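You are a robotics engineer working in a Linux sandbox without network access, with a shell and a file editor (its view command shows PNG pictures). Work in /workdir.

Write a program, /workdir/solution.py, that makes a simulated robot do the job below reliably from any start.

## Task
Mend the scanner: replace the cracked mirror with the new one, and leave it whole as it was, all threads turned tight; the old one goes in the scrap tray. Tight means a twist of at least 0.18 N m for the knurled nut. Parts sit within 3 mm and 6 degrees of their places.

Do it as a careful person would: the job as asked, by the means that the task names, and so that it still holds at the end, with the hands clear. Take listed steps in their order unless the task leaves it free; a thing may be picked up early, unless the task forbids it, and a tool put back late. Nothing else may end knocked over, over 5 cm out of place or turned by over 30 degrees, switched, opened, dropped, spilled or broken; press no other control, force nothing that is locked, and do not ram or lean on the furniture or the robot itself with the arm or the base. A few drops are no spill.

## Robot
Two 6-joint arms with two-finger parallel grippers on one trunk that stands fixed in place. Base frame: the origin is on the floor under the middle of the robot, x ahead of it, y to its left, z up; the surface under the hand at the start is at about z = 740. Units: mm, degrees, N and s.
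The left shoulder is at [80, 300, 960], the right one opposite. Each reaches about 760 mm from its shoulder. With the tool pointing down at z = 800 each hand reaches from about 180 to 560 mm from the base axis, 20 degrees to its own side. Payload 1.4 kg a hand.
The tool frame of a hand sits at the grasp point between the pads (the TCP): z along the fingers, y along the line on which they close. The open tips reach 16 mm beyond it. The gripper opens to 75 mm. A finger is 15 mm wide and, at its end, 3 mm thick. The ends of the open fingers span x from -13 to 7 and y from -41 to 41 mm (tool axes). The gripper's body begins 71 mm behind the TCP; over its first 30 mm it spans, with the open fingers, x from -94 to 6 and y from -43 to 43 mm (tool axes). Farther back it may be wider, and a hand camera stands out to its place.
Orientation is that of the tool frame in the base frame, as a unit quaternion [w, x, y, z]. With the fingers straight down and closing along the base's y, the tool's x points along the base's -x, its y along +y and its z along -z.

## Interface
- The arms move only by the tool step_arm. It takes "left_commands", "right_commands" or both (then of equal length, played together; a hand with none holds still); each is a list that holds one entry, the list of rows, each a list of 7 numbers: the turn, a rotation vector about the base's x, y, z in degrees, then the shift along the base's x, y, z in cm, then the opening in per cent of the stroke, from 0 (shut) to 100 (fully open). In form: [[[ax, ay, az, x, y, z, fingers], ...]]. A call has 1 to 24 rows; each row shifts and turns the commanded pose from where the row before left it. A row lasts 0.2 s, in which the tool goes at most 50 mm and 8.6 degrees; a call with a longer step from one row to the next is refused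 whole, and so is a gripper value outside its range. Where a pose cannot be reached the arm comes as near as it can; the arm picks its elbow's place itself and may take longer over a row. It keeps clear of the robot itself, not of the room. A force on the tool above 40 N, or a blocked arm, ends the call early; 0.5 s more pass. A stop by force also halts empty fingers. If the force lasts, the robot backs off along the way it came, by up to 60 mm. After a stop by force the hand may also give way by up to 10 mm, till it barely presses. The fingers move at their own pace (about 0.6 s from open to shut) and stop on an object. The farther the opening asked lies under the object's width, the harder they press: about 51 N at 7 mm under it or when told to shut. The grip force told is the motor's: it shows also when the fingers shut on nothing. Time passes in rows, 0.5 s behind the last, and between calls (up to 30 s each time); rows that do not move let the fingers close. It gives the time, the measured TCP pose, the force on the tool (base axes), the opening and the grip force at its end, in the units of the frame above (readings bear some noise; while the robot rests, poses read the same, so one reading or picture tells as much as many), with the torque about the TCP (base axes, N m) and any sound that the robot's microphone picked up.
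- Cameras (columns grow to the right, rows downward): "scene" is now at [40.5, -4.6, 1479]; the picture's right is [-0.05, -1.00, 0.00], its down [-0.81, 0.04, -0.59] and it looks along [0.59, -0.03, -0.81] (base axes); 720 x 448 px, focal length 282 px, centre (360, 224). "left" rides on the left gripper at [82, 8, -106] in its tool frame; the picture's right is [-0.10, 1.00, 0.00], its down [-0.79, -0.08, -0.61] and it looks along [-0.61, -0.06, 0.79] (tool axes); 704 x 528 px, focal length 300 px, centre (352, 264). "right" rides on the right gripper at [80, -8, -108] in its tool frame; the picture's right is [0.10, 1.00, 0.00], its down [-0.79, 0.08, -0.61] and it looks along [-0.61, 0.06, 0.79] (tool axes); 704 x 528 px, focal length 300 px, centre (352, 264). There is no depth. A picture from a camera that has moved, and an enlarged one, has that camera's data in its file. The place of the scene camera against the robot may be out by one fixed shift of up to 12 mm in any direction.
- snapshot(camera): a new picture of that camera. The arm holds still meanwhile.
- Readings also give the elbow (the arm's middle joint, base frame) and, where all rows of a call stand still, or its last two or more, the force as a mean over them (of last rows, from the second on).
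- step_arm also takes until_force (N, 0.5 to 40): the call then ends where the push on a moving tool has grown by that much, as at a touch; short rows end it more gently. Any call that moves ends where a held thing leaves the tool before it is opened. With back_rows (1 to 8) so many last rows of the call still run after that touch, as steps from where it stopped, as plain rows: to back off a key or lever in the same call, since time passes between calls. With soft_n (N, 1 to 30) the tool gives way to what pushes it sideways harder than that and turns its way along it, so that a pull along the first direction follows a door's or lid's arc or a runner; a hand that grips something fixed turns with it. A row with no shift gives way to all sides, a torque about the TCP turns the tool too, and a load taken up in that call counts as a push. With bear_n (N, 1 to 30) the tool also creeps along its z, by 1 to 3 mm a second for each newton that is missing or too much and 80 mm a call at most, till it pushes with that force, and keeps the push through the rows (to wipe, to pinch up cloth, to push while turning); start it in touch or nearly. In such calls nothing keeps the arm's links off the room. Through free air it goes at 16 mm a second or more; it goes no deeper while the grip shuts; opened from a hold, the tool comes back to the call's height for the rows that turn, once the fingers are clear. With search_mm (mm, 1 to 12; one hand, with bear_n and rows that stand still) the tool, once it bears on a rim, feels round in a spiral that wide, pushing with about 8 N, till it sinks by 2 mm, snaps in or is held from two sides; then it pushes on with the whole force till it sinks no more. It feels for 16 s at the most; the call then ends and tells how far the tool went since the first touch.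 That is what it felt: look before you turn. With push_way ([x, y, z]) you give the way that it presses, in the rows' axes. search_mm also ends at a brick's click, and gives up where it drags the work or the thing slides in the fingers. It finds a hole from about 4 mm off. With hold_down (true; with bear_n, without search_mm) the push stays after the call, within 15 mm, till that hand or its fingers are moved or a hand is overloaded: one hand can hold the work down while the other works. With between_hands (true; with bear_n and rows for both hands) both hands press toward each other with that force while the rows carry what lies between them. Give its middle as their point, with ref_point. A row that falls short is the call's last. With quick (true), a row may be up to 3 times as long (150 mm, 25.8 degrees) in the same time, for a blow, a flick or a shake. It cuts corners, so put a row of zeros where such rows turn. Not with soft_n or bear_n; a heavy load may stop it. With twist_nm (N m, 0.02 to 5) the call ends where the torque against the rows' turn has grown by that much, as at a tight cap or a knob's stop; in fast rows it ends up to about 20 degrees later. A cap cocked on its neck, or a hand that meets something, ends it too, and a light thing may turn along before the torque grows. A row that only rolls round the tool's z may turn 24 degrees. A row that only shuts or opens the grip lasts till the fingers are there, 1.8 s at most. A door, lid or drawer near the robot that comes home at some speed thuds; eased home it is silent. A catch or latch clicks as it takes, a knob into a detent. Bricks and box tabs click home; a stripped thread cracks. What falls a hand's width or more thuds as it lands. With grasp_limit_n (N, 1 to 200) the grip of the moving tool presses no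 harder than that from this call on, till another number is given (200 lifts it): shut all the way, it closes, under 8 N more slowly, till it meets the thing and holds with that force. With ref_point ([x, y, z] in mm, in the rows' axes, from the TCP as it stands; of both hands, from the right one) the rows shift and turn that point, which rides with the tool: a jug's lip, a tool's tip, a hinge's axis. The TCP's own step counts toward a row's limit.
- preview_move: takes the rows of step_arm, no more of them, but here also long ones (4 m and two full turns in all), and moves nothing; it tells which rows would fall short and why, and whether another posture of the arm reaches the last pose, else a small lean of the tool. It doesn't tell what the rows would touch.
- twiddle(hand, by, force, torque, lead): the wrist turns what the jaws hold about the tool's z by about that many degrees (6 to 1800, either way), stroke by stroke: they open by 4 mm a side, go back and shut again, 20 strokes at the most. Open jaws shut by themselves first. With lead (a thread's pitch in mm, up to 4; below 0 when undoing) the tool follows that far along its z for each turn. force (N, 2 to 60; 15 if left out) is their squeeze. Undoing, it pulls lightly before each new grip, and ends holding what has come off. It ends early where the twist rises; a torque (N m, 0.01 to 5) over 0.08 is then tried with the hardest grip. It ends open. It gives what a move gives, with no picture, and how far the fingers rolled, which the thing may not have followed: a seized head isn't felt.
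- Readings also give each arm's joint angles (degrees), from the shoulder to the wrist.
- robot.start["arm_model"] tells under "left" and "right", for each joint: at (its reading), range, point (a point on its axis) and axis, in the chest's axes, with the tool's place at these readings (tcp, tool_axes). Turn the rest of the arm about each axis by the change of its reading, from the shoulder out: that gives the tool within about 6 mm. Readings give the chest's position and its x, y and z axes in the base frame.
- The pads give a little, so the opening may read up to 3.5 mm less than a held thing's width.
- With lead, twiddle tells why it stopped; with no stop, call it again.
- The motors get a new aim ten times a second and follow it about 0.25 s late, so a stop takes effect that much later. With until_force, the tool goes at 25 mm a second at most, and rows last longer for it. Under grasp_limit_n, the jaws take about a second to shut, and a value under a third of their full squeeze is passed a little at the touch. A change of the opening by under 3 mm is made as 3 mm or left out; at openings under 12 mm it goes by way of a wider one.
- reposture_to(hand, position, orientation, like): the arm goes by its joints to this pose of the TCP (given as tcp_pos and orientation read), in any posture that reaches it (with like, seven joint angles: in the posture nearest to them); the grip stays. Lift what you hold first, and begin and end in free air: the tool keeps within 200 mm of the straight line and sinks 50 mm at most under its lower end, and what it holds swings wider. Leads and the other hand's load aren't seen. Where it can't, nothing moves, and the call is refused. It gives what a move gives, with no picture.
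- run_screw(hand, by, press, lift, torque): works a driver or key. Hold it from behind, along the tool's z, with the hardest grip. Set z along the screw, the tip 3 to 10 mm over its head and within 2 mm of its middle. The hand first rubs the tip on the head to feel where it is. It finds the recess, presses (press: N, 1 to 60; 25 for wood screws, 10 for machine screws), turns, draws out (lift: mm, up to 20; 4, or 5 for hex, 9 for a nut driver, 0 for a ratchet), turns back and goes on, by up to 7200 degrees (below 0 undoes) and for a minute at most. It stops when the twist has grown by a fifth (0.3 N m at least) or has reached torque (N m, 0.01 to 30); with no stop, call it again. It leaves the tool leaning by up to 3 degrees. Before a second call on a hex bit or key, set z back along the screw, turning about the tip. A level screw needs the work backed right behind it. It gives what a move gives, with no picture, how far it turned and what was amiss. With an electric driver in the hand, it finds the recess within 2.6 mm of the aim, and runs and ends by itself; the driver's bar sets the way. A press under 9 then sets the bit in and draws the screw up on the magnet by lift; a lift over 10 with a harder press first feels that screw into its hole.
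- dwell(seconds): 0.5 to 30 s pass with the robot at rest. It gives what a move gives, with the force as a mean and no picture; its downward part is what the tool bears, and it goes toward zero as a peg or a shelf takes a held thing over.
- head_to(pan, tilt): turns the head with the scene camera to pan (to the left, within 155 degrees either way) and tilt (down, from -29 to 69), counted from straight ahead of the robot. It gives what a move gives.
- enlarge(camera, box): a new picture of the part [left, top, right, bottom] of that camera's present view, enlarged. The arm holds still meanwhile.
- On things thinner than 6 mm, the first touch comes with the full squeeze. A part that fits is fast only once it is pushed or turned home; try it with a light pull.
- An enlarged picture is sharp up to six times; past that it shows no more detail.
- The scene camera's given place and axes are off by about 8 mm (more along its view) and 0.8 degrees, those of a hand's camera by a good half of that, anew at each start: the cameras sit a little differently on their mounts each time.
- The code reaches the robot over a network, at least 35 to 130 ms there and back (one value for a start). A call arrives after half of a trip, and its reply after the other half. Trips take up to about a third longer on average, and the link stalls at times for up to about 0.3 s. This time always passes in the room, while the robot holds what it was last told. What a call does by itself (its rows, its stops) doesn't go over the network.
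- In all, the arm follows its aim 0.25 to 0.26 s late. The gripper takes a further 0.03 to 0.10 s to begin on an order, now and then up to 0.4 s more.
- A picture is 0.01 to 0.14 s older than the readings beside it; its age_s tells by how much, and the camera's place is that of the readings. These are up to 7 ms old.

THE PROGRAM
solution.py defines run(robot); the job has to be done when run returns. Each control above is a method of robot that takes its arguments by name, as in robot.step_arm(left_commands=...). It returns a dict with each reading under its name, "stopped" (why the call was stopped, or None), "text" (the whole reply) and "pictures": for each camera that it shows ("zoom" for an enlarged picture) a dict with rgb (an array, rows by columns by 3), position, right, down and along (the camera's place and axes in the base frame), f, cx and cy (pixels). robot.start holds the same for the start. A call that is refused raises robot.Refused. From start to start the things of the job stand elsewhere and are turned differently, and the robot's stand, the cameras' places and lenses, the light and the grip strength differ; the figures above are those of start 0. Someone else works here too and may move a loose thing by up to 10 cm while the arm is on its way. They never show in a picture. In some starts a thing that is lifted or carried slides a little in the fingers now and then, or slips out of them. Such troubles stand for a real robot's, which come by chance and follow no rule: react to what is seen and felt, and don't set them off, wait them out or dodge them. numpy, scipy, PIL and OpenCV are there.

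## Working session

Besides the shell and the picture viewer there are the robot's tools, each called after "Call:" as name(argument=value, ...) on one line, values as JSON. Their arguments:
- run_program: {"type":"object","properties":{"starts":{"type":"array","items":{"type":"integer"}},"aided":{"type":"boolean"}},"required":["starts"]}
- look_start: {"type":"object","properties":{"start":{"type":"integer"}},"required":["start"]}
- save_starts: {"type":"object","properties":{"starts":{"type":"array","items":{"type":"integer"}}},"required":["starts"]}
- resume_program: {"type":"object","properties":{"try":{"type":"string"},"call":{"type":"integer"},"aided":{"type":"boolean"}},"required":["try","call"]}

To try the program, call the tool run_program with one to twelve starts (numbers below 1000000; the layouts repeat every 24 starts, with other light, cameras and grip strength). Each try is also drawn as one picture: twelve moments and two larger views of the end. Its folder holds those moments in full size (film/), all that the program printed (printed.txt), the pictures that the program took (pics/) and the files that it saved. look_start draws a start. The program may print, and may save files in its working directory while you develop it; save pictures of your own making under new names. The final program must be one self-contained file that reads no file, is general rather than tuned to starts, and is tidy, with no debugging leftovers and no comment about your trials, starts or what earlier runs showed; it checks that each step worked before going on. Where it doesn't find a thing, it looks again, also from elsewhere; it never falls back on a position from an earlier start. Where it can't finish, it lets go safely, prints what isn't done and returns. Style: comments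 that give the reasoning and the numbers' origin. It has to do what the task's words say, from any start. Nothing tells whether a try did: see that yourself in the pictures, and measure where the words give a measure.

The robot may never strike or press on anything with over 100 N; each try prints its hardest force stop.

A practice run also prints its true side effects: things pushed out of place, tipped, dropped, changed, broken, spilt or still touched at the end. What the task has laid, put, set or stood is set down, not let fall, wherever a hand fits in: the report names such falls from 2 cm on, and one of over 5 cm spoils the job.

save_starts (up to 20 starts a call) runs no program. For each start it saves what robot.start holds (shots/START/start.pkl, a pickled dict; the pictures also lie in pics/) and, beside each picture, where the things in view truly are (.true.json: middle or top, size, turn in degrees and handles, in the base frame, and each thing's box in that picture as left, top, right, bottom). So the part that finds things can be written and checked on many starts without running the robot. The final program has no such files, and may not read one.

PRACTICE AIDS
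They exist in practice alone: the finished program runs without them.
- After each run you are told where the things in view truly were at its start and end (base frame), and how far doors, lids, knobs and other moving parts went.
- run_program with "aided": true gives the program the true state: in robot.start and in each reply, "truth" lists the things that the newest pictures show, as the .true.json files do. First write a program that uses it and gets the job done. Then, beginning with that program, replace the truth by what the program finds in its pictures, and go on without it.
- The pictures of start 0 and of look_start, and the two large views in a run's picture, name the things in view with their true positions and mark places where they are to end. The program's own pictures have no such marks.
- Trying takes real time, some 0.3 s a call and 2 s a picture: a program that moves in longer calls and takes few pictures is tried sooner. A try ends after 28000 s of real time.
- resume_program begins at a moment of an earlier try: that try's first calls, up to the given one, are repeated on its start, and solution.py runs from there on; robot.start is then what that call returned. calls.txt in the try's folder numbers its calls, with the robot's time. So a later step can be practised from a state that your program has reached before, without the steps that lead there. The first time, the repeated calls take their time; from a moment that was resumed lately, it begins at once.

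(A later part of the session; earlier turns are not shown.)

```bash
cd /workdir && cat src/10_geometry.py src/20_shapes.py src/30_vision.py
```

```text
"""Mend the laser scanner: take it apart, swap the mirror and build it up again.

Units are mm, degrees, N and N m. A pose is a 4x4 matrix. The "world" is the base frame as the
hand cameras measure it, with the scanner's body as the landmark.
"""
from itertools import product

import cv2
import numpy as np
from scipy.spatial import ConvexHull
from scipy.spatial.transform import Rotation


class Trouble(Exception):
    """A step that has gone wrong."""


# ---------------------------------------------------------------- poses

def rot(vector):
    return Rotation.from_rotvec(np.radians(vector)).as_matrix()


def rotvec(T):
    return np.degrees(Rotation.from_matrix(T[:3, :3]).as_rotvec())


def pose(p=(0, 0, 0), R=np.eye(3)):
    T = np.eye(4)
    T[:3, :3], T[:3, 3] = R, p
    return T


def upright(x, y, z, yaw=0.0):
    return pose((x, y, z), rot([0, 0, yaw]))


def inv(T):
    return pose(-T[:3, :3].T @ T[:3, 3], T[:3, :3].T)


def apply(T, points):
    return np.asarray(points, float) @ T[:3, :3].T + T[:3, 3]


def nudge(v):
    """The pose of a small shift v[:3] and turn v[3:]."""
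    return pose(v[:3], rot(v[3:]))


def gap(A, B):
    """Shift and turn from pose A to pose B, in the axes that both are given in."""
    return np.r_[B[:3, 3] - A[:3, 3], rotvec(B[:3, :3] @ A[:3, :3].T)]


def moved(T, v):
    """The inverse of gap: T shifted by v[:3] and turned by v[3:] about its own origin."""
    return pose(T[:3, 3] + v[:3], rot(v[3:]) @ T[:3, :3])


def raised(T, dz):
    return pose((0, 0, dz)) @ T


def about(point, vector):
    """A turn about an axis through a point."""
    R = rot(vector)
    return pose(point - R @ point, R)


def wrap(angle):
    return (angle + 180) % 360 - 180


def yaw_of(T):
    """Turn about the vertical, read off the y axis, which a lean of the hand leaves level."""
    return np.degrees(np.arctan2(-T[0, 1], T[1, 1]))


def levelled(T):
    return upright(*T[:3, 3], yaw_of(T))


def tilt_of(T):
    return np.degrees(np.arccos(np.clip(T[2, 2], -1, 1)))


def tool_pose(p, yaw, lean):
    """Fingers down, then leant about the line on which they close so that they point away from
    the camera's side. The pads stay upright, so a leant hand still grips an upright part true."""
    return pose(p, rot([0, 0, yaw]) @ rot([0, -lean, 0]) @ np.diag([-1.0, 1.0, -1.0]))


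def lean_of(T):
    return np.degrees(np.arctan2(-T[2, 0], -T[2, 2]))


norm = np.linalg.norm


# ---------------------------------------------------------------- shapes

# Typical colours. Only the direction of the difference across an edge is used, so the light may vary.
YELLOW, BLACK, TEAL = (170, 135, 30), (35, 35, 35), (78, 108, 107)
RED, ANY = (150, 35, 30), (np.nan,) * 3
TABLE, DECK = 740.0, 786.0   # heights of the table and of the body's top
POST = 52.0                  # the posts' distance from the spindle


class Solid:
    """A convex piece. Only a piece with 'traced' set has an outline that is true enough to fit."""

    def __init__(self, points, colour=ANY, traced=True):
        hull = ConvexHull(points)
        self.points = np.asarray(points, float)[hull.vertices]
        self.planes = np.unique(hull.equations.round(4), axis=0)
        self.colour, self.traced = colour, traced
        self.middle = (self.points.min(0) + self.points.max(0)) / 2
        self.radius = norm(self.points - self.middle, axis=1).max()


def turned(profile, x=0.0, y=0.0, n=40):
    """Points of a body of revolution from (radius, height) pairs."""
    a = np.arange(n) * 2 * np.pi / n
    return np.vstack([np.c_[x + r * np.cos(a), y + r * np.sin(a), np.full(n, z)] for r, z in profile])


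def cylinder(r, z0, z1, x=0.0, y=0.0, n=40):
    return turned([(r, z0), (r, z1)], x, y, n)


def disc(r, z, x=0.0, slope=0.0):
    """A film on a face, whose outline is a rim, a hole or the mirror's glass."""
    points = cylinder(r, z, z + 0.02, x)
    return points + points[:, 1:2] * [0, 0, slope]


def box(xs, ys, zs):
    return np.array([[x, y, z] for x in xs for y in ys for z in zs], float)


def rounded_box(hx, hy, z0, z1, r):
    a = np.radians([0, 30, 60, 90])
    ball = np.array([[np.cos(e) * np.cos(t), np.cos(e) * np.sin(t), np.sin(e)] for e in a for t in a]) * r
    half = np.array([hx, hy, (z1 - z0) / 2]) - r
    return np.vstack([(half + ball) * s for s in box(*[(-1, 1)] * 3)]) + [0, 0, (z0 + z1) / 2]


# The sizes were measured in many pictures of the parts. The body's origin is the middle of its
# top, every other part's is the middle of its foot.
BODY = ([Solid(rounded_box(67.5, 42.5, -44.4, 0, 3.6), YELLOW),
         Solid(cylinder(32.6, -0.2, 4.7), BLACK)]
        + [Solid(cylinder(2.77, -0.2, 0.4, x, y, 20), BLACK) for x in (-58, 58) for y in (-33, 33)]
        + [Solid(cylinder(5, -0.1, 52, x, n=16), traced=False) for x in (-POST, POST)]
        + [Solid(cylinder(3, 52, 74, x, n=16), traced=False) for x in (-POST, POST)])
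HEAD = [Solid(np.vstack([cylinder(r, 0, 7.9, x) for x, r in ((0, 29.7), (-POST, 11.7), (POST, 11.7))]), BLACK),
        Solid(turned([(16, 7.7), (16, 29.7), (15.35, 31.3), (13.8, 31.95)]), YELLOW),
        Solid(disc(3.9, 7.95, -POST)), Solid(disc(3.9, 7.95, POST))]
NUT = [Solid(cylinder(13.1, 4.8, 14.8)), Solid(disc(3.95, 14.85)), Solid(cylinder(7, 0, 4.9), traced=False)]
WINDOW = [Solid(cylinder(28, 0, 52)), Solid(disc(25.4, 52.05))]
SHIELD = [Solid(turned([(23.5, 0.2), (23.5, 17.2), (22.9, 17.8)])), Solid(disc(16.7, 17.85))]
MIRROR = [Solid(turned([(19.45, 0), (19.45, 2.6), (18.95, 3.1)])),
          Solid(np.vstack([disc(15, 3), disc(15, 34.3, slope=0.9)])), Solid(disc(13.85, 34.55, slope=0.9))]
TRAY = [Solid(np.vstack([cylinder(8, 0.5, 30, x, y, 24) for x in (-57, 57) for y in (-47, 47)]), RED)]
TRAY_WALLS = [Solid(box(xs, ys, (0, 30)), RED) for s in (-1, 1)
              for xs, ys in (((62 * s, 65 * s), (-55, 55)), ((-65, 65), (52 * s, 55 * s)))]

# A finger's outline in the tool frame, y counted from its pad: back edge, end, tip, outer edge.
FINGER = np.array([[-46.9, 2.02, -32.4], [-11.6, -0.32, 7.1], [4.87, -0.09, 15.47],
                   [6.16, 2.69, 15.52], [6.34, 7.63, -12.74], [6.61, 15.03, -30.92]])


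def hand_solids(width, margin=0.0):
    """The fingers and the gripper's body in the tool frame, as far as they hide things."""
    m = margin
    tip = [[5 + m, -m, 16 + m], [6.5 + m, 3 + m, 16 + m], [-12 - m, -m, 7.5 + m], [-12 - m, 3.5 + m, 7.5 + m],
           [6.5 + m, -m, -13], [6.5 + m, 8 + m, -13], [-30 - m, -m, -13], [-30 - m, 8 + m, -13]]
    root = tip[4:] + [[x, y, -71] for x in (7 + m, -84 - m) for y in (-m, 32 + m)]
    solids = [Solid((np.array(piece) + [0, width / 2, 0]) * [1, s, 1], BLACK, False)
              for piece in (tip, root) for s in (-1, 1)]
    return solids + [Solid(box((-94, 8 + m), (-60, 60), (-100, -60 + m)), BLACK, False)]


# ---------------------------------------------------------------- fitting shapes to pictures

class Picture:
    def __init__(self, data):
        self.rgb = cv2.GaussianBlur(np.asarray(data["rgb"], np.float32), (0, 0), 0.9)
        self.f, self.centre = data["f"], np.array([data["cx"], data["cy"]]) - 0.5
        u, _, vt = np.linalg.svd(np.c_[data["right"], data["down"], data["along"]])
        self.told = pose(data["position"], u @ vt)   # the camera's pose as the robot tells it
        self.size = np.array(self.rgb.shape[1::-1])
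        # The direction of the local edges, scaled against the picture's own grain and not by their
        # contrast: the faint window then counts as much as the black head, and clutter cancels out.
        dx, dy = (cv2.Sobel(self.rgb, cv2.CV_32F, *order) for order in ((1, 0), (0, 1)))
        tensor = np.dstack([(dx * dx - dy * dy).sum(2), (2 * dx * dy).sum(2), (dx * dx + dy * dy).sum(2)])
        tensor = cv2.GaussianBlur(tensor, (0, 0), 1.0)
        self.directions = tensor[..., :2] / (tensor[..., 2:] + np.percentile(tensor[..., 2], 30) * 1.5 + 1e-3)
        self.directions = self.directions.astype(np.float32)

    def project(self, points):
        return self.f * points[..., :2] / np.maximum(points[..., 2:], 1) + self.centre

    def rays(self, pixels):
        return np.c_[(pixels - self.centre) / self.f, np.ones(len(pixels))]

    def inside(self, pixels, rim=4):
        return ((pixels > rim) & (pixels < self.size - 1 - rim)).all(-1)

    def colours(self, pixels, image=None):
        """Colours at a two-dimensional array of pixels."""
        pixels = pixels.astype(np.float32)
        return cv2.remap(self.rgb if image is None else image, pixels[..., 0], pixels[..., 1],
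                         cv2.INTER_LINEAR, borderMode=cv2.BORDER_REPLICATE)

    def alignment(self, pixels, normals):
        """1 where an edge runs across the normal, 0 on plain or cluttered ground, -1 where along it."""
        doubled = np.c_[normals[:, 0] ** 2 - normals[:, 1] ** 2, 2 * normals[:, 0] * normals[:, 1]]
        return np.einsum("ijk,jk->ij", self.colours(pixels, self.directions), doubled.astype(np.float32))

    def edges(self, pixels, normals, contrast, reach):
        """How far along each normal the edge lies, and its strength. 'contrast' is the unit colour
        difference expected from outside to inside, or NaN where any will do."""
        s = np.arange(-reach - 1.5, reach + 1.6, 0.5)
        line = pixels[:, None] + normals[:, None] * s[:, None]
        along = normals[:, None, ::-1] * [1.5, -1.5]
        profile = sum(self.colours(line + k * along) for k in (-1, 0, 1)) / 3
        step, s = profile[:, :-2] - profile[:, 2:], s[2:-2]
        signed = np.maximum(np.einsum("ijk,ik->ij", step, np.nan_to_num(contrast)), 0)
        score = np.where(np.isnan(contrast[:, :1]), norm(step, axis=2), signed)
        before, here, after = score[:, :-2], score[:, 1:-1], score[:, 2:]
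        peak = (here >= before) & (here > after)
        at = np.arange(len(pixels)), np.argmax(np.sqrt(here) * peak * np.exp(-0.5 * (s / reach) ** 2), 1)
        a, b, c = before[at], here[at], after[at]
        return s[at[1]] + 0.25 * np.clip((a - c) / np.minimum(a - 2 * b + c, -1e-6), -1, 1), b * peak[at]


def first_hit(scene, rays):
    """Index of the first solid on each ray from the camera, or -1. scene: (solid, pose) pairs."""
    nearest, index = np.full(len(rays), np.inf), np.full(len(rays), -1)
    units = rays / norm(rays, axis=1, keepdims=True)
    for i, (solid, T) in enumerate(scene):
        near = np.flatnonzero(norm(np.cross(units, apply(T, solid.middle)), axis=1) < solid.radius)
        normals = solid.planes[:, :3] @ T[:3, :3].T
        slope = rays[near] @ normals.T
        t = (normals @ T[:3, 3] - solid.planes[:, 3]) / np.where(slope == 0, 1e-9, slope)
        enter, leave = np.where(slope < 0, t, -np.inf).max(1), np.where(slope >= 0, t, np.inf).min(1)
        hit = (enter < leave) & (enter > 0) & (enter < nearest[near])
        nearest[near[hit]], index[near[hit]] = enter[hit], i
    return index


def outline(picture, solid, T, spacing=6):
    """Points on a solid's outline (camera frame) and their outward normals in the picture."""
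    points = apply(T, solid.points)
    pixels = picture.project(points)
    a = cv2.convexHull(pixels.astype(np.float32), returnPoints=False)[:, 0]
    b = np.roll(a, -1)
    side = pixels[b] - pixels[a]
    length = np.maximum(norm(side, axis=1), 1e-9)
    run = np.r_[0, np.cumsum(length)]
    count = int(np.clip(run[-1] / spacing, 16, 400))
    s = (np.arange(count) + 0.5) * run[-1] / count
    k = np.searchsorted(run, s) - 1
    w = ((s - run[k]) / length[k])[:, None]
    return points[a[k]] * (1 - w) + points[b[k]] * w, side[k, ::-1] * [1, -1] / length[k, None]


def visible_edges(picture, model, T, others):
    """The points of a model's outline that nothing hides: points, normals, expected contrast."""
    scene = [(solid, T) for solid in model] + list(others)
    traces = [(i, *outline(picture, solid, T)) for i, solid in enumerate(model) if solid.traced]
    own = np.concatenate([np.full(len(points), i) for i, points, _ in traces])
    points, normals = (np.vstack([trace[k] for trace in traces]) for k in (1, 2))
    pixels = picture.project(points)
    within = first_hit(scene, picture.rays(pixels - 1.5 * normals))
    beyond = first_hit(scene, picture.rays(pixels + 1.5 * normals))
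    colours = np.array([solid.colour for solid, _ in scene] + [TEAL], float)
    trusted = np.array([solid.traced for solid, _ in scene] + [True])
    contrast = colours[own] - colours[beyond]
    size = norm(contrast, axis=1)
    keep = picture.inside(pixels) & (within == own) & (beyond != own) & trusted[beyond] & ~(size < 15)
    return points[keep], normals[keep], contrast[keep] / size[keep, None]


class Fit:
    """A pose in the camera's frame, with the count and share of outline points that bear it out
    and the information that they hold about a nudge of it."""

    def __init__(self, T, count=0, share=0.0, information=np.zeros((6, 6))):
        self.T, self.count, self.share, self.information = T, count, share, information
        self.merit = share * count / (count + 10)   # a few points may agree by chance


def fit(picture, edges_at, T, spread, reaches=(7, 5, 4, 3, 3)):
    """Move pose T till the outline edges_at(T) lies on the picture's edges. 'spread' tells how far
    it may lie from where it begins, in its own axes."""
    expected = T
    prior = np.diag(1 / np.square(np.array(spread, float)))
    for reach in reaches:
        points, normals, contrast = edges_at(T)
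        if len(points) < 8:
            return Fit(T)
        offset, strength = picture.edges(picture.project(points), normals, contrast, reach)
        slope = np.c_[normals, -(normals * points[:, :2]).sum(1) / points[:, 2]] * (picture.f / points[:, 2:])
        slope = slope @ T[:3, :3]
        J = np.c_[slope, np.radians(np.cross(apply(inv(T), points), slope))]
        pull, x = prior @ gap(np.eye(4), inv(expected) @ T), np.zeros(6)
        # Tukey weights, tightened step by step; neighbouring points err alike, hence the half.
        for limit in np.geomspace(reach * 1.2, max(reach * 0.45, 1.5), 6):
            weight = 0.5 * np.clip(strength / 6, 0, 1) * np.clip(1 - ((offset - J @ x) / limit) ** 2, 0, 1) ** 2
            information = (J.T * weight) @ J
            x = np.linalg.solve(information + prior, (J.T * weight) @ offset - pull)
        T = T @ nudge(x)
    found = picture.project(points) + normals * offset[:, None]
    good = (abs(offset - J @ x) < 1.5) & (strength > 0) & (picture.alignment(found[None], normals)[0] > 0.4)
    return Fit(T, int(good.sum()), good.mean(), information)


def search(picture, edges_at, expected, spread, reach, turns=(0,), lifts=(0,), axis=2, allowed=None):
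    """Find a thing that may have slid by 'reach' across one axis of its frame, and turned about or
    moved along that axis by any of 'turns' and 'lifts'. The likeliest allowed places are fitted."""
    along, plane = np.eye(3)[axis], np.delete(np.eye(3), axis, 0)
    step, half = 3 * expected[2, 3] / picture.f, min(reach, 25)   # three pixels; one outline serves 50 mm
    shifts = grid((half, step), (half, step)) @ plane @ expected[:3, :3].T
    candidates = []
    for tile, turn, lift in product(grid((reach + 24, 50), (reach + 24, 50)) @ plane, turns, lifts):
        T = expected @ pose(tile + lift * along, rot(turn * along))
        points, normals, _ = edges_at(T)
        if len(points) >= 16:
            some = slice(None, None, 1 + len(points) // 100)
            scores = picture.alignment(picture.project(points[some] + shifts[:, None]), normals[some]).mean(1)
            for _ in range(2):
                best = shifts[scores.argmax()]
                candidates.append((scores.max() * len(points) / (len(points) + 15), pose(best) @ T))
                scores[norm(shifts - best, axis=1) < 2.5 * step] = -1
    candidates.sort(key=lambda candidate: -candidate[0])
    likeliest = [T for _, T in candidates if allowed is None or allowed(T)][:6]
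    fits = [fit(picture, edges_at, T, spread) for T in likeliest]
    return max(fits, key=lambda found: found.merit, default=Fit(expected))


def grid(*axes):
    """All combinations of values from -half to half in steps, for (half, step) pairs."""
    values = [np.arange(-(half // step), half // step + 1) * step for half, step in axes]
    return np.stack(np.meshgrid(*values, indexing="ij"), -1).reshape(-1, len(axes))


def finger_edges(picture, T, width):
    """The outline of both fingers, dark against anything, for a tool pose T in the camera's frame."""
    points, tangents = [], []
    for side in (1, -1):
        corners = (FINGER + [0, width / 2, 0]) * [1, side, 1]
        for a, b, n in zip(corners, corners[1:], (24, 6, 3, 10, 14)):
            points.append(a + (b - a) * np.linspace(0.2, 0.8, n)[:, None])
            tangents.append(np.tile((b - a) * side / 100, (n, 1)))
    points, tangents = np.vstack(points), np.vstack(tangents)
    pixels = picture.project(apply(T, points))
    along = picture.project(apply(T, points + tangents)) - pixels
    normals = along[:, ::-1] * [1, -1] / norm(along, axis=1, keepdims=True)
    keep = picture.inside(pixels)
    return apply(T, points)[keep], normals[keep], np.full((keep.sum(), 3), -3 ** -0.5)


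def body_edges(picture, model, T, others):
    """As visible_edges, without the foot of a side that is seen at under 22 degrees: such a side
    mirrors the table, and its outline vanishes."""
    points, normals, contrast = visible_edges(picture, model, T, others)
    local = apply(inv(T), points)
    to_camera = inv(T)[:3, 3] - local
    facing = to_camera[:, :2] * np.sign(local[:, :2]) * (abs(local[:, :2]) > (63.5, 38.5))
    keep = (local[:, 2] > -5) | (facing.max(1) > np.sin(np.radians(22)) * norm(to_camera, axis=1))
    return points[keep], normals[keep], contrast[keep]
```

```bash
cd /workdir && cat src/35_table.py src/40_arm.py src/50_planning.py
```

```text
# ---------------------------------------------------------------- the table seen from above

class TableMap:
    """A picture laid flat on the table, in cells of 3 mm. A thing covers its own foot in it and the
    part of the table that it hides."""
    CELL, CORNER, SHAPE = 3.0, np.array([120.0, -900.0]), (280, 600)

    def __init__(self, picture, camera):
        self.eye = camera[:3, 3]
        points = apply(inv(camera), self.place(np.indices(self.SHAPE).transpose(1, 2, 0)))
        pixels = picture.project(points)
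        self.seen = picture.inside(pixels, 1) & (points[..., 2] > 30)
        red, green, blue = np.log(picture.colours(pixels) + 4).transpose(2, 0, 1)
        # Log ratios don't change with brightness, and a colour cast only shifts them, so they are
        # counted from the table's own. Its mottling and shadows spread them by 0.15 and 0.03.
        teal = self.seen & (red - green < -0.18) & (abs(blue - green) < 0.25)
        warm, cool, light = (v - (np.median(v[teal]) if teal.any() else 0) for v in (red - green, blue - green, green))
        self.bare = self.seen & (abs(warm) < 0.22) & (abs(cool) < 0.1) & (abs(light) < 0.9)
        self.hues = {"yellow": cool < -0.7, "red": warm > 1.1, "blue": (warm < -0.33) & (cool > 0.03)}

    def place(self, cells):
        xy = self.CORNER + self.CELL * np.asarray(cells)
        return np.concatenate([xy, np.full(xy.shape[:-1] + (1,), TABLE)], -1)

    def cell(self, points):
        return np.round((points[..., :2] - self.CORNER) / self.CELL).astype(int)

    def patches(self, hue, height):
        """Where things of that hue and mean height may stand, the largest first. A patch with no
        bare table round it is a drawing on the leaflet or belongs to the next table."""
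        count, labels, stats, middles = cv2.connectedComponentsWithStats(np.uint8(self.hues[hue] & self.seen))
        found = []
        for i in 1 + np.argsort(-stats[1:, cv2.CC_STAT_AREA])[:12]:
            round_it = (cv2.dilate(np.uint8(labels == i), np.ones((13, 13))) > 0) & (labels != i)
            if stats[i, cv2.CC_STAT_AREA] >= 6 and self.bare[round_it].mean() > 0.15:
                p = self.place(middles[i, ::-1])
                found.append(p[:2] + (self.eye - p)[:2] * height / (self.eye[2] - TABLE))
        return found[:3]

    def shadow(self, points, rim=0):
        """The cells that a convex thing (world points) covers, grown by 'rim'."""
        rays = points - self.eye
        cells = self.cell(self.eye + rays * (TABLE - self.eye[2]) / np.minimum(rays[:, 2:], -1))
        mask = cv2.fillConvexPoly(np.zeros(self.SHAPE, np.uint8), cv2.convexHull(np.int32(cells[:, ::-1])), 1)
        return cv2.dilate(mask, np.ones((1 + 2 * int(rim / self.CELL),) * 2)) > 0

    def room(self):
        """Each cell's distance from anything that isn't bare table."""
        return cv2.distanceTransform(np.uint8(self.bare), cv2.DIST_L2, 5) * self.CELL

    def strangers(self, known):
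        """Blocks round whatever else stands on the table, such as the leaflet. Each is as high as
        the far end of its shadow allows. 'known' marks the cells of the job's own things."""
        table = self.shadow(self.place(np.argwhere(self.room() > 20)))
        things = cv2.morphologyEx(np.uint8(table & self.seen & ~self.bare & ~known), cv2.MORPH_OPEN, np.ones((5, 5)))
        blocks = []
        for contour in cv2.findContours(things, cv2.RETR_EXTERNAL, cv2.CHAIN_APPROX_SIMPLE)[0]:
            corners = self.place(cv2.approxPolyDP(cv2.convexHull(contour), 1.5, True)[:, 0, ::-1])
            away = norm((corners - self.eye)[:, :2], axis=1)
            top = min(TABLE + (self.eye[2] - TABLE) * (1 - away.min() / away.max()), 940)
            for a, b in zip(corners, np.roll(corners, 1, 0)):
                blocks.append([*(a + b)[:2] / 2, top, np.arctan2(*(b - a)[1::-1]), norm(b - a) / 2, 0, 3])
        return np.reshape(blocks, (-1, 7))

# ---------------------------------------------------------------- the arms

# Link sizes, from robot.start["arm_model"]: shoulder offset, upper arm, forearm, wrist link.
SHOULDER, UPPER, FORE, LINK = 20.0, 264.0, 252.2, 74.0
ELBOW_ZERO = 13.75                     # the elbow's reading when the arm is straight
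WRIST = np.array([-44.0, 0.0, -166.3])  # where the last two axes meet, in the tool frame


def posture(base, T):
    """Joint angles (swing, shoulder, elbow, pitch, side, roll) for a tool pose, and the joints'
    points and axes. Beyond reach the elbow comes out straight."""
    wrist = apply(T, WRIST)
    swing = np.arctan2(wrist[1] - base[1], wrist[0] - base[0])
    up, out = np.array([0, 0, 1.0]), np.array([np.cos(swing), np.sin(swing), 0])
    across, z = np.array([-out[1], out[0], 0]), T[:3, 2]

    def way(angle):
        return out * np.sin(angle) + up * np.cos(angle)

    pitch = np.arctan2(z @ out, z[2]) % (2 * np.pi)
    shoulder, knuckle = base + SHOULDER * out, wrist - LINK * way(pitch)
    span = knuckle - shoulder
    bend = np.arccos(np.clip((span @ span - UPPER ** 2 - FORE ** 2) / (2 * UPPER * FORE), -1, 1))
    rise = np.arctan2(span @ out, span[2]) - np.arctan2(FORE * np.sin(bend), UPPER + FORE * np.cos(bend))
    roll = np.arctan2(-way(pitch + np.pi / 2) @ T[:3, 1], way(pitch + np.pi / 2) @ T[:3, 0])
    angles = np.degrees([swing, rise, bend, pitch - rise - bend, np.arcsin(z @ across), roll])
    angles += [0, 0, ELBOW_ZERO, -ELBOW_ZERO, 0, 0]
    points = np.array([base, shoulder, shoulder + UPPER * way(rise), knuckle, wrist, wrist])
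    return angles, points, np.array([up, across, across, across, way(pitch - np.pi / 2), z])


def joint_room(angles):
    """Degrees to the nearest joint limit (arm_model's ranges). The elbow stays 14 degrees short
    of straight, where the arm could no longer correct along its length."""
    _, rise, elbow, pitch, side, roll = angles
    return min(118 - rise, 88 + rise, elbow - ELBOW_ZERO - 14, 165 - elbow, 88 - abs(pitch),
               80 - abs(side), 118 - abs(roll))


class Survey:
    """A Kalman filter for where the hands truly are. Its state is the scanner's x, y and yaw and,
    for each arm: six joint offsets, a shift of its base and of its tool, the sag of three joints
    with reach, and a slack (backlash) that fades as the hand travels."""
    ARM_SPREAD = np.r_[0.5, 1.0, 1.2, 3.5, 2.5, 1.5, [12.0] * 3, 0.5, 0.3, 1.0, 0.4, 0.4, 0.3]
    SLACK = np.r_[[0.6] * 3, [0.15] * 3]

    def __init__(self):
        spread = np.r_[self.ARM_SPREAD, self.SLACK]
        self.x = np.zeros(3 + 2 * len(spread))
        self.P = np.diag(np.r_[30, 30, 10, spread, spread] ** 2)
        self.block = {"left": np.arange(3, 24), "right": np.arange(24, 45)}
        self.seen_from = {}

    def body(self, x=None):
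        x = self.x if x is None else x
        return upright(x[0], x[1], DECK, x[2])

    def loosen_body(self, mm, degrees):
        self.P[:3, :3] += np.diag([mm, mm, degrees]) ** 2

    def kept_slack(self, side, reading):
        step = gap(self.seen_from.get(side, reading), reading)
        return np.exp(-norm(step[:3]) / 120 - norm(step[3:]) / 60)

    def true_pose(self, arm, reading, x=None):
        e = (self.x if x is None else x)[self.block[arm.side]]
        _, points, axes = posture(arm.base, reading)
        offsets = e[:6].copy()
        offsets[1:4] += e[12:15] * norm((points[4] - points[1:4])[:, :2], axis=1) / (400, 250, 70)
        turns = Rotation.from_rotvec(np.radians(axes * offsets[:, None])).as_matrix()
        T = pose(e[6:9])
        for point, R in zip(points, turns):
            T = T @ pose(point - R @ point, R)
        return moved(T @ reading @ pose(e[9:12]), e[15:] * self.kept_slack(arm.side, reading))

    def update(self, arm, reading, found):
        """Take in a fit of the body in that arm's camera."""
        slack, kept = self.block[arm.side][15:], self.kept_slack(arm.side, reading)
        self.x[slack] *= kept
        self.P[slack] *= kept
        self.P[:, slack] *= kept
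        self.P[slack, slack] += self.SLACK ** 2 * max(1 - kept ** 2, 0.3)
        self.seen_from[arm.side] = reading

        def miss(x):
            seen = inv(self.true_pose(arm, reading, x) @ arm.mount) @ self.body(x)
            return gap(np.eye(4), inv(found.T) @ seen)

        noise = np.linalg.inv(found.information + 1e-4 * np.eye(6)) * 2 + np.diag([0.1] * 3 + [0.08] * 3) ** 2
        x, H = self.x.copy(), np.zeros((6, len(self.x)))
        for _ in range(2):
            here = miss(x)
            for i in np.r_[0:3, self.block[arm.side]]:
                H[:, i] = (miss(x + 0.01 * np.eye(len(x))[i]) - here) / 0.01
            innovation = -here - H @ (self.x - x)
            S = H @ self.P @ H.T + noise
            if innovation @ np.linalg.solve(S, innovation) > 25:   # far beyond chance: it has been moved
                self.loosen_body(norm(innovation[:3]) + 1, norm(innovation[3:]) + 0.5)
                S = H @ self.P @ H.T + noise
            gain = self.P @ H.T @ np.linalg.inv(S)
            x = self.x + gain @ innovation
        self.x, self.P = x, self.P - gain @ S @ gain.T


class Arm:
    """One arm, moved by true poses of its tool."""

    def __init__(self, robot, side, survey):
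        self.robot, self.side, self.survey = robot, side, survey
        self.sign = 1 if side == "left" else -1
        shoulder = robot.start["arm_model"][side]["point"]
        self.base = np.array(robot.start["chest position"]) + [shoulder[0][0], shoulder[0][1], shoulder[1][2]]
        # The camera's nominal place in the tool frame (task description) and its turn as first told.
        self.take(robot.start)
        told = Picture(robot.start["pictures"][side]).told
        self.nominal = pose((80, 8 * self.sign, -108), (inv(self.reading) @ told)[:3, :3])
        self.mount, self.calibrated, self.views = self.nominal, False, 0
        self.opening = self.width

    def take(self, reply):
        w, x, y, z = reply[self.side + "_orientation"]
        self.reading = pose(reply[self.side + "_tcp_pos"], Rotation.from_quat([x, y, z, w]).as_matrix())
        self.width = reply[self.side + "_gripper_width"]
        self.force = np.array(reply.get(self.side + "_mean force", reply[self.side + "_wrist_force"]))
        self.torque = np.array(reply[self.side + "_ft_torque"])
        self.reply = reply
        return reply

    @property
    def tool(self):
        return self.survey.true_pose(self, self.reading)

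    def reading_for(self, T, rounds=3):
        reading = T
        for _ in range(rounds):
            reading = reading @ inv(self.survey.true_pose(self, reading)) @ T
        return reading

    def play(self, steps, openings=None, **options):
        """Send steps (shift, turn) of the commanded pose, 24 a call; stop with the first call that stops."""
        openings = [self.opening] * len(steps) if openings is None else openings
        rows = [[*map(float, step[3:]), *map(float, step[:3] / 10), float(np.clip(mm / 0.75, 0, 100))]
                for step, mm in zip(steps, openings)]
        self.opening = openings[-1]
        options = {name: value for name, value in options.items() if value is not None}
        for i in range(0, len(rows), 24):
            reply = self.take(self.robot.step_arm(**{self.side + "_commands": [rows[i:i + 24]]}, **options))
            if reply["stopped"] or "out of reach" in reply["text"]:
                return False
        return True

    def steps_along(self, poses, mm=30, degrees=7):
        """Steps from the present reading through true poses, none longer than mm or degrees."""
        steps, here, last = [], self.tool, self.reading
        for goal in poses:
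            way = gap(here, goal)
            n = int(np.ceil(max(norm(way[:3]) / mm, norm(way[3:]) / degrees, 1e-6)))
            for k in range(1, n + 1):
                reading = self.reading_for(moved(here, way * k / n))
                steps.append(gap(last, reading))
                last = reading
            here = goal
        return steps

    def move(self, *poses, mm=30, degrees=7, **options):
        return self.play(self.steps_along(poses, mm, degrees), **options)

    def settle(self, T, within=0.5, tries=6):
        """Friction leaves the tool a millimetre or two off its command: correct that by the readings."""
        for _ in range(tries):
            miss = gap(self.reading, self.reading_for(T))
            if norm(miss[:2]) < within and abs(miss[2]) < 1.5 * within and norm(miss[3:]) < within:
                return True
            self.play([miss * 0.4, miss * 0.4, np.zeros(6)]) if max(norm(miss[:3]) / 40, norm(miss[3:]) / 7) < 1 \
                else self.move(T)
        return False

    def grip(self, mm):
        self.play([np.zeros(6)] * 3, [mm] * 3)

    def sink(self, mm):
        """Go down by about this much, or a few millimetres more, but only till the load bears. The
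        tool gives way at over 5 N, so it presses with some 12 N at most. Tells if it got that far."""
        floor = self.tool[2, 3] - mm
        while True:
            z = self.tool[2, 3]
            rows = int(np.clip((z - floor) / 2, 0, 7))
            self.play([np.r_[0, 0, -1.2, 0, 0, 0]] * rows + [np.zeros(6)] * 6, bear_n=5, push_way=[0, 0, -1])
            if z - self.tool[2, 3] < 3 + 1.2 * rows or self.tool[2, 3] < floor - 6:
                return self.tool[2, 3] < floor + 2

    def feel_in(self):
        """Feel round on a rim till the load drops into its hole."""
        self.play([np.zeros(6)] * 2, bear_n=6, push_way=[0, 0, -1], search_mm=3)

    @property
    def camera(self):
        return self.tool @ self.mount

    def picture(self, points=None):
        """A hand picture, enlarged round these points (tool frame) if given. Its camera's pose is
        also the freshest and finest reading of the tool."""
        if points is None:
            picture = Picture(self.robot.snapshot(camera=self.side)["pictures"][self.side])
        else:
            picture = enlarged(self.robot, self.side, apply(inv(self.mount), points))
        self.reading = picture.told @ inv(self.nominal)
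        return picture

    def calibrate(self):
        """Find how the camera truly sits on its mount, from the outline of the open fingers."""
        picture = self.picture(box((8, -30), (-50, 50), (22, -30)))
        found = search(picture, lambda T: finger_edges(picture, T, self.width), inv(self.nominal),
                       [4] * 3 + [0.3] * 3, 12, lifts=range(-12, 13, 2))
        if found.share > 0.7:
            self.mount, self.calibrated = inv(found.T), True
        return self.calibrated


def enlarged(robot, camera, points, rim=12):
    """A picture of the part of a camera's view that holds these points (camera frame)."""
    lens = robot.start["pictures"][camera]
    size = np.array(lens["rgb"].shape[1::-1])
    pixels = lens["f"] * points[:, :2] / np.maximum(points[:, 2:], 20) + [lens["cx"], lens["cy"]]
    low, high = np.clip(pixels.min(0) - rim, 0, size), np.clip(pixels.max(0) + rim, 0, size)
    least = lens["f"] * 130 / max(points[:, 2].mean(), 20) / size[0]   # finer than that, the knurl would show
    half = size / 2 * np.clip(max(*(high - low) / size, least), 0.25, 1)
    middle = np.clip((low + high) / 2, half, size - half)
    corners = [int(round(v)) for v in np.r_[middle - half, middle + half]]
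    return Picture(robot.enlarge(camera=camera, box=corners)["pictures"]["zoom"])



# ---------------------------------------------------------------- planning grips and paths

def block(top, r=0.0, x=0.0, y=0.0, hx=0.0, hy=0.0):
    """An obstacle seen from above: a rectangle of half sizes hx, hy, grown by r, that reaches up to
    'top'. The hand always comes from above, so what lies under an overhang doesn't matter."""
    return [x, y, top, 0.0, hx, hy, r]


def blocks_at(blocks, T):
    blocks = np.array(blocks, float)
    blocks[:, :3] = apply(upright(*T[:3, 3], yaw_of(T)), blocks[:, :3])
    blocks[:, 3] += np.radians(yaw_of(T))
    return blocks


def distances(points, blocks):
    """Level and upward distance of each point from each block."""
    x, y, top, yaw, hx, hy, r = blocks.T
    dx, dy, c, s = points[:, :1] - x, points[:, 1:2] - y, np.cos(yaw), np.sin(yaw)
    level = np.hypot(np.maximum(abs(dx * c + dy * s) - hx, 0), np.maximum(abs(dy * c - dx * s) - hy, 0)) - r
    return np.maximum(level, 0), np.maximum(points[:, 2:] - top, 0)


def finger_points():
    """Points round a finger's cross-sections, closer together than a stud is thick."""
    points = []
    for z in np.r_[15.5:-48:-4, -52:-72:-9]:
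        back = np.interp(-z, [-15.5, -7.1, 32.4, 71], [4, -11.6, -47, -84])
        thick = np.interp(-z, [-15.5, 12.7, 31, 71], [3, 7.6, 15, 26])
        xs, ys = np.linspace(back, 6, 2 + int((6 - back) / 5)), np.linspace(0, thick, 2 + int(thick / 5))
        points += [box(xs, (0, thick), (z,)), box((back, 6), ys, (z,))]
    return np.unique(np.vstack(points), axis=0)


FINGER_POINTS = finger_points()
# The gripper's body, the motor behind it, and the camera with its bracket.
HAND_POINTS = np.vstack([box(np.linspace(-94, 6, 9), np.linspace(-58, 58, 9), (-71,)),
                         box((-94, -44, 6), (-58, 0, 58), (-86, -101)),
                         turned([(40, z) for z in (-125, -150, -175, -200)], -44, n=10),
                         box((66, 86, 106), (-26, 0, 26), (-96, -120, -144)),
                         box((25, 45), (-14, 14), (-112, -140))])


def hand_room(T, width, blocks):
    """How freely the hand stands, where 1 is enough: 3 mm beside and 1.5 mm under the fingers, and
    10 mm round the rest of it, which a tilt of the hand moves farther."""
    half = FINGER_POINTS + [0, width / 2, 0]
    level, up = distances(apply(T, np.vstack([half, half * [1, -1, 1]])), blocks)
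    return min(np.hypot(level / 3, up / 1.5).min(), np.hypot(*distances(apply(T, HAND_POINTS), blocks)).min() / 10)


def bearing(arm, p):
    return np.degrees(np.arctan2(p[1] - arm.base[1], p[0] - arm.base[0]))


def arm_room(arm, T):
    """As hand_room, for the joints: 1 is 4 degrees from the nearest limit."""
    return joint_room(posture(arm.base, arm.reading_for(T, 1))[0]) / 4


PINCH = np.array([-1.5, 0.0, 8.0])   # the middle of the pads' wedge-shaped ends, in the tool frame
LEANS = range(10, 46, 5)             # a leant hand reaches farther; past 45 its camera meets the table
YAWS = range(0, 360, 10)
PLAY = 12.0                          # how much wider than a part the fingers open to pass it
SAFE = 886.0                         # over the scanner's top (870), wherever it may have been moved to


def pinching(p, yaw, lean):
    """The tool pose that has the pads' ends at p."""
    return tool_pose(p, yaw, lean) @ pose(-PINCH)


def over(T, hang):
    """T raised till what hangs that far below it is at the safe height."""
    return raised(T, max(0, SAFE + hang - T[2, 3]))


def grip_merits(arms, part, T, blocks):
    """How well each arm holds a part at T, by lean and by the hand's yaw against the part's: over
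    0 where there is room enough, and best with a slight lean and an unrolled wrist."""
    p = apply(T, (0, 0, part.pinch))
    merits = np.full((len(arms), len(LEANS), len(YAWS)), -9.0)
    for (i, arm), (j, lean), (k, yaw) in product(*map(enumerate, (arms, LEANS, YAWS))):
        roll = abs(wrap(yaw_of(T) + yaw - bearing(arm, p)))
        if roll < 115 and norm(p[:2] - arm.base[:2]) < 700:
            G = pinching(p, yaw_of(T) + yaw, lean)
            room = min(arm_room(arm, G), arm_room(arm, over(G, part.pinch + 8)))
            if room > 0:
                room = min(room, hand_room(G, part.width + PLAY, blocks), 1.6)
            merits[i, j, k] = room - 1 + (room >= 1) * (0.5 - abs(lean - 15) / 120 - roll / 600)
    return merits


def common_grip(here, there, turns):
    """The best grip that serves at both ends, for a goal that may be turned by any of 'turns'.
    The lean is the same at both, so the part stays upright. Gives merit, arm, lean, yaw, turn."""
    both = np.array([np.minimum(here, np.roll(there, -turn // 10, 2)) for turn in turns])
    n, i, j, k = np.unravel_index(both.argmax(), both.shape)
    return both.max(), i, LEANS[j], YAWS[k], turns[n]


def widest_sweep(arm, p, width, blocks):
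    """The lean and the ends of the longest stroke with which a hand can turn a nut pinched at p."""
    best = (0, 0, 0, 0)
    for lean in LEANS:
        first = None
        for yaw in bearing(arm, p) + np.arange(-100, 101, 10):
            G = pinching(p, yaw, lean)
            if min(arm_room(arm, G), arm_room(arm, over(G, 20))) < 1 or hand_room(G, width, blocks) < 1:
                first = None
                continue
            first = yaw if first is None else first
            best = max(best, ((yaw - first) * (1 - abs(lean - 15) / 100), lean, first, yaw))
    return best[1:]


def crossing(arm, start, goal, height, extra_lean):
    """Poses from over 'start' to over 'goal', swung round the arm's base no lower than 'height'.
    The hand's yaw is counted from the arm's bearing, so the wrist never rolls through its stop."""
    ends = []
    for T in (start, goal):
        turn = bearing(arm, T[:3, 3])
        ends.append([turn, norm(T[:2, 3] - arm.base[:2]), max(T[2, 3], height), wrap(yaw_of(T) - turn), lean_of(T)])
    first, last = np.array(ends)
    n = 1 + int(max(norm(goal[:2, 3] - start[:2, 3]) / 30, abs(last - first)[3:].max() / 7.5))
    poses = [raised(start, first[2] - start[2, 3])]
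    for s in np.arange(1, n) / n:
        turn, reach, z, yaw, lean = first + (last - first) * s
        x, y = arm.base[:2] + reach * np.array([np.cos(np.radians(turn)), np.sin(np.radians(turn))])
        poses.append(tool_pose((x, y, z), turn + yaw, lean + extra_lean * np.sin(np.pi * s)))
    return poses + [raised(goal, last[2] - goal[2, 3])]


def route(arm, goal, blocks, hang):
    """The lowest free crossing to over 'goal' that keeps the fingers or their load at a safe height."""
    for height, extra_lean in product(np.arange(SAFE + hang, 1010, 15), (0, 12, 24)):
        poses = crossing(arm, arm.tool, goal, height, extra_lean)
        if all(arm_room(arm, T) > 0 and hand_room(T, arm.opening, blocks) > 1 for T in poses[1:-1]):
            return poses
    raise Trouble(f"the {arm.side} hand finds no free way")
```

```bash
cd /workdir && cat src/60_bench.py
```

```text
# ---------------------------------------------------------------- the things, and keeping track of them

class Part:
    """A loose thing. T is its pose in the frame of what it is on: "table" (the world), "scanner"
    or an arm. It is held 'pinch' above its foot, where it is 'width' across; on its way into its
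    seat it meets the first guide 'guide' above it. 'turns' are the yaws at which it looks alike."""

    def __init__(self, name, model, blocks, turns=YAWS, width=0.0, pinch=0.0, seat=(0, 0, 0), guide=0.0):
        self.name, self.model, self.blocks, self.turns = name, model, blocks, turns
        self.width, self.pinch, self.seat, self.guide = width, pinch, pose(seat), guide
        self.on, self.T = "scanner", self.seat
        self.points = np.vstack([solid.points for solid in model])
        self.height, self.radius = self.points[:, 2].max(), norm(self.points[:, :2], axis=1).max()

    def surroundings(self, rim):
        r = self.radius + rim
        return box((-r, r), (-r, r), (-3, self.height + 3))

    def yaws_to_search(self):
        """Yaws that turn its outline by a few millimetres each, up to where it looks alike again."""
        return {1: range(0, 360, 30), 2: range(0, 180, 10)}.get(len(self.turns), (0,))


BODY_BLOCKS = ([block(0, hx=67.5, hy=42.5), block(4.7, 32.6), block(18, 4)]
               + [block(top, r, x) for top, r in ((52, 5), (74, 3)) for x in (-POST, POST)])
FOUND = 0.62   # share of an outline that a picture must bear out; true fits have over 0.7, false ones under 0.5


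class Bench:
    """What is known of the table, and the ways of looking at it."""

    def __init__(self, robot):
        self.robot, self.survey = robot, Survey()
        self.arms = [Arm(robot, side, self.survey) for side in ("right", "left")]
        self.busy = None   # the arm that is over the table; the other waits aside
        self.nuts = [Part("nut", NUT, [block(15, 13.4)], YAWS, 26.6, 12, (x, 0, 60), 14) for x in (POST, -POST)]
        self.head = Part("laser head", HEAD, [block(8, 29.7), block(8, 21, hx=26), block(8, 11.7, hx=POST),
                                              block(32, 16)], (0, 180), 32, 20, (0, 0, 52), 22)
        self.window = Part("window", WINDOW, [block(52, 28)], YAWS, 56, 36, guide=18)
        self.shield = Part("light shield", SHIELD, [block(18, 23.5)], YAWS, 47, 16, guide=48)
        self.old, self.new = (Part(name, MIRROR, [block(3, 19.5), block(48, 15)], (0,), 30, 16, guide=18)
                              for name in ("cracked mirror", "new mirror"))
        walls = [block(30, 1.5, x, hy=54) for x in (-64, 64)] + [block(30, 1.5, y=y, hx=64) for y in (-54, 54)]
        self.tray = Part("scrap tray", TRAY, walls, (0, 180))
        self.parts = []    # those that have been found
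        self.strangers, self.map = np.zeros((0, 7)), None

    def place(self, part):
        if part.on == "table":
            return part.T
        return (self.survey.body() if part.on == "scanner" else part.on.tool) @ part.T

    def load(self, arm):
        return next((part for part in self.parts if part.on is arm), None)

    def blocks(self, without=None, floor=TABLE):
        standing = [part for part in self.parts if part is not without and part.on not in self.arms]
        return np.vstack([block(floor, 5000), self.strangers, blocks_at(BODY_BLOCKS, self.survey.body())]
                         + [blocks_at(part.blocks, self.place(part)) for part in standing])

    def scenery(self, arm, parts, body=True):
        """The solids that may hide a thing from that arm's camera, with their poses in its frame."""
        things = [(TRAY_WALLS if part is self.tray else part.model, self.place(part)) for part in parts]
        things += [(hand_solids(arm.width, 1.5), arm.tool)] + [(BODY, self.survey.body())] * body
        to_camera = inv(arm.camera)
        return [(solid, to_camera @ T) for model, T in things for solid in model]

    # ---- moving about

    def hang(self, arm):
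        """How far the fingers or their load reach below the tool."""
        part = self.load(arm)
        return 18.0 if part is None else max(18.0, arm.tool[2, 3] - apply(self.place(part), part.points)[:, 2].min())

    def go(self, arm, *poses, **options):
        if not arm.move(*poses, **options):
            raise Trouble(f"the {arm.side} hand was stopped: {arm.reply['stopped'] or 'out of reach'}")

    def travel(self, arm, goal):
        """Straight up, and across to over 'goal'."""
        poses = route(arm, goal, self.blocks(), self.hang(arm))
        if poses[0][2, 3] - arm.tool[2, 3] > 5:
            self.go(arm, poses[0], mm=20)
        self.go(arm, *poses[1:], over(goal, self.hang(arm)), mm=35, degrees=8)

    def stand_aside(self, arm):
        """Beside the trunk, where the arm hides nothing from the head and meets no other arm."""
        way = 65 * arm.sign
        self.travel(arm, tool_pose([*apply(upright(*arm.base, way), (260, 0, 0))[:2], 990], way, 0))

    def viewpoints(self, arm, p, turns=(0, 45, -45, 85, -85)):
        """Travel to poses that point the fingers at p from different sides, yielding at each."""
        blocks = self.blocks()
        for turn in turns:
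            for back, lean in product(range(130, 340, 30), (15, 25, 35, 45)):
                T = tool_pose(p, bearing(arm, p) + turn, lean) @ pose((0, 0, -back))
                if T[2, 3] > SAFE + self.hang(arm) and arm_room(arm, T) > 1 and hand_room(T, 75, blocks) > 3:
                    self.travel(arm, T)
                    yield
                    break

    def employ(self, arm):
        """Hand the table over to that arm. On its first turn it finds its camera's mount and then
        the errors of its joints, by looking at the scanner from three sides."""
        if self.busy not in (None, arm):
            self.stand_aside(self.busy)
        self.busy = arm
        if arm.views < 3:
            arm.opening = 75
            for _ in self.viewpoints(arm, apply(self.survey.body(), (0, 0, 14)), (0, 45, -45, 20, 85, -85, -20)):
                if (arm.calibrated or arm.calibrate()) and self.sight_body(arm, arm.views == 0):
                    arm.views += 1
                if arm.views == 3:
                    return
            raise Trouble(f"the {arm.side} hand doesn't see the scanner")

    # ---- looking

    def overview(self):
        """Find the scanner, the tray and the new mirror by their colours in the head's picture."""
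        for arm in self.arms:
            self.stand_aside(arm)
        self.parts = self.nuts + [self.head, self.window, self.shield, self.old]
        for pan in (-10, -35, 15):
            self.robot.head_to(pan=pan, tilt=53)
            told = Picture(self.robot.snapshot(camera="scene")["pictures"]["scene"]).told
            picture = enlarged(self.robot, "scene", apply(inv(told), box((250, 760), (-680, 420), (TABLE,))))
            seen = self.spot_body(TableMap(picture, told), told)
            if seen is not None:
                break
        else:
            raise Trouble("the scanner is nowhere to be seen")
        self.survey.x[:3] = [*seen[:2, 3], yaw_of(seen)]
        self.chart(TableMap(picture, told), [(self.stack(), seen)])
        self.employ(max(self.arms, key=self.fitness))
        # The hand has now measured the scanner too, which puts the head's picture right.
        self.map = TableMap(picture, self.survey.body() @ inv(seen) @ told)
        self.chart(self.map, [(self.stack(), self.survey.body())])
        for part, hue, height in ((self.tray, "red", 10), (self.new, "blue", 15)):
            self.discover(part, hue, height)

    def stack(self):
        """Points of the whole scanner, in its own frame."""
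        return np.vstack([solid.points for solid in BODY] + [apply(part.seat, part.points) for part in self.nuts + [self.head]])

    def chart(self, table, things):
        known = [table.shadow(apply(T, points), 15) for points, T in things]
        for hue, part, height in (("red", self.tray, 10), ("blue", self.new, 15)):
            known += [table.shadow(part.surroundings(0) + [*xy, TABLE], 15) for xy in table.patches(hue, height)[:1]]
        self.strangers = table.strangers(np.any(known, 0))

    def spot_body(self, table, told):
        for xy in table.patches("yellow", 45):
            guess = inv(told) @ upright(*xy, DECK)
            picture = enlarged(self.robot, "scene", apply(guess, box((-100, 100), (-100, 100), (-50, 90))))
            found = search(picture, self.body_outline(picture, []), guess, [10] * 3 + [1, 1, 10], 49,
                           range(0, 180, 10), (-15, 0, 15))
            if found.share > 0.5:
                return levelled(told @ found.T)
        return None

    def discover(self, part, hue, height):
        """Go and see the patches of a part's hue: those in the head's picture, then any that the
        hand's camera shows from round the scanner."""
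        def confirmed(table):
            for xy in table.patches(hue, height):
                part.on, part.T = "table", upright(*xy, TABLE)
                if self.find(self.busy, part, True):
                    self.parts.append(part)
                    return True
            return False

        if confirmed(self.map):
            return
        for offset in ((120, 0), (60, -180), (60, 200), (-80, 0)):
            for _ in self.viewpoints(self.busy, self.survey.body()[:3, 3] + [*offset, 0], (60, -60)):
                if confirmed(TableMap(self.busy.picture(), self.busy.camera)):
                    return
        raise Trouble(f"the {part.name} is nowhere to be seen")

    def fitness(self, arm):
        """The shorter of the strokes with which that arm can turn the two nuts."""
        return min(high - low for _, low, high in (self.sweep(arm, nut) for nut in self.nuts))

    def sweep(self, arm, nut):
        p = apply(self.survey.body() @ nut.seat, (0, 0, nut.pinch))
        return widest_sweep(arm, p, nut.width + PLAY, self.blocks(nut))

    def body_outline(self, picture, others):
        seated = [(solid, part.T) for part in self.parts if part.on == "scanner" for solid in part.model]
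        return lambda T: body_edges(picture, BODY, T, others + [(solid, T @ seat) for solid, seat in seated])

    def sight_body(self, arm, lost=False):
        """Measure the scanner from where the hand is. If it isn't where it was, search the whole view."""
        def attempt(points, spread, reach, **ranges):
            picture = arm.picture(points)
            others = self.scenery(arm, [part for part in self.parts if part.on is arm], False)
            found = search(picture, self.body_outline(picture, others), inv(arm.camera) @ self.survey.body(),
                           spread, reach, **ranges)
            if found.share < FOUND - 0.1 * (points is None) or found.count < 30:
                return False
            self.survey.update(arm, arm.reading, found)
            return True

        def close():
            points = apply(inv(arm.tool) @ self.survey.body(), box((-77, 77), (-52, 52), (-46, 20)))
            return attempt(points, [5] * 3 + [2] * 3, 8)

        if not lost and close():
            return True
        return attempt(None, [20] * 3 + [5] * 3, 110, turns=range(-40, 41, 10), lifts=(-15, 0, 15)) and close()

    def sight(self, arm, part, lost=False):
        """Measure a part that stands on the table, from where the hand is. Whoever moves it, moves
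        it by 100 mm at most."""
        rest = [other for other in self.parts if other is not part]

        def vacant(T):
            p = (arm.camera @ T)[:2, 3]
            return all(norm(p - other.T[:2, 3]) > 22 for other in rest
                       if other.on == "table" and self.tray not in (part, other))

        def attempt(reach, turns):
            picture = arm.picture(apply(inv(arm.tool) @ part.T, part.surroundings(reach)))
            others = self.scenery(arm, rest)
            found = search(picture, lambda T: visible_edges(picture, part.model, T, others), inv(arm.camera) @ part.T,
                           [4, 4, 2, 0.3, 0.3, 10], reach, turns, allowed=vacant)
            if found.share < FOUND or found.count < 25:
                return False
            part.T = levelled(arm.camera @ found.T)
            return True

        if not lost and attempt(10, (0,)):
            return True
        return attempt(120, part.yaws_to_search()) and attempt(10, part.yaws_to_search())

    def find(self, arm, part, lost=False):
        """Look at a part on the table, or at the scanner for a part on it, from one side after another."""
        for _ in self.viewpoints(arm, apply(self.place(part), (0, 0, part.height / 2))):
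            if self.sight(arm, part, lost) if part.on == "table" else self.sight_body(arm):
                return True
        return False

    def sight_seated(self, arm, part, spread, turns=(0,), lifts=(0,)):
        """The pose of a part on the scanner in the scanner's frame, or None. To be called right
        after sight_body, so that the errors of the arm cancel."""
        picture = arm.picture(apply(inv(arm.tool) @ self.place(part), part.surroundings(8)))
        others = self.scenery(arm, [other for other in self.parts if other is not part])
        found = search(picture, lambda T: visible_edges(picture, part.model, T, others),
                       inv(arm.camera) @ self.place(part), spread, 3, turns, lifts)
        return inv(self.survey.body()) @ arm.camera @ found.T if found.share > FOUND and found.count > 20 else None

    def sight_held(self, arm, part):
        """Measure how a part sits between the pads. It can slide along them and tip about the line
        on which they close, but hardly otherwise."""
        if abs(arm.width - part.width + 1) > 3:
            raise Trouble(f"the {part.name} isn't in the fingers")
        up = part.T[:3, 2] * [1, 0, 1] / norm(part.T[:3, 2] * [1, 0, 1])
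        pads = pose(PINCH, np.c_[np.cross([0, 1, 0], up), [0, 1, 0], up])
        inner = inv(pads) @ part.T
        picture = arm.picture(apply(part.T, part.surroundings(10)))
        others = self.scenery(arm, [], False)

        def attempt(*ranges):
            return search(picture, lambda T: visible_edges(picture, part.model, T @ inner, others),
                          inv(arm.mount) @ pads, [2, 0.7, 2, 0.7, 1.5, 3], *ranges, axis=1)

        found, slid = attempt(2), attempt(12, range(-18, 19, 3))
        if slid.merit > found.merit + 0.05:
            found = slid
        if found.share < FOUND - 0.1:
            raise Trouble(f"the {part.name} isn't seen in the fingers")
        part.T = arm.mount @ found.T @ inner
```

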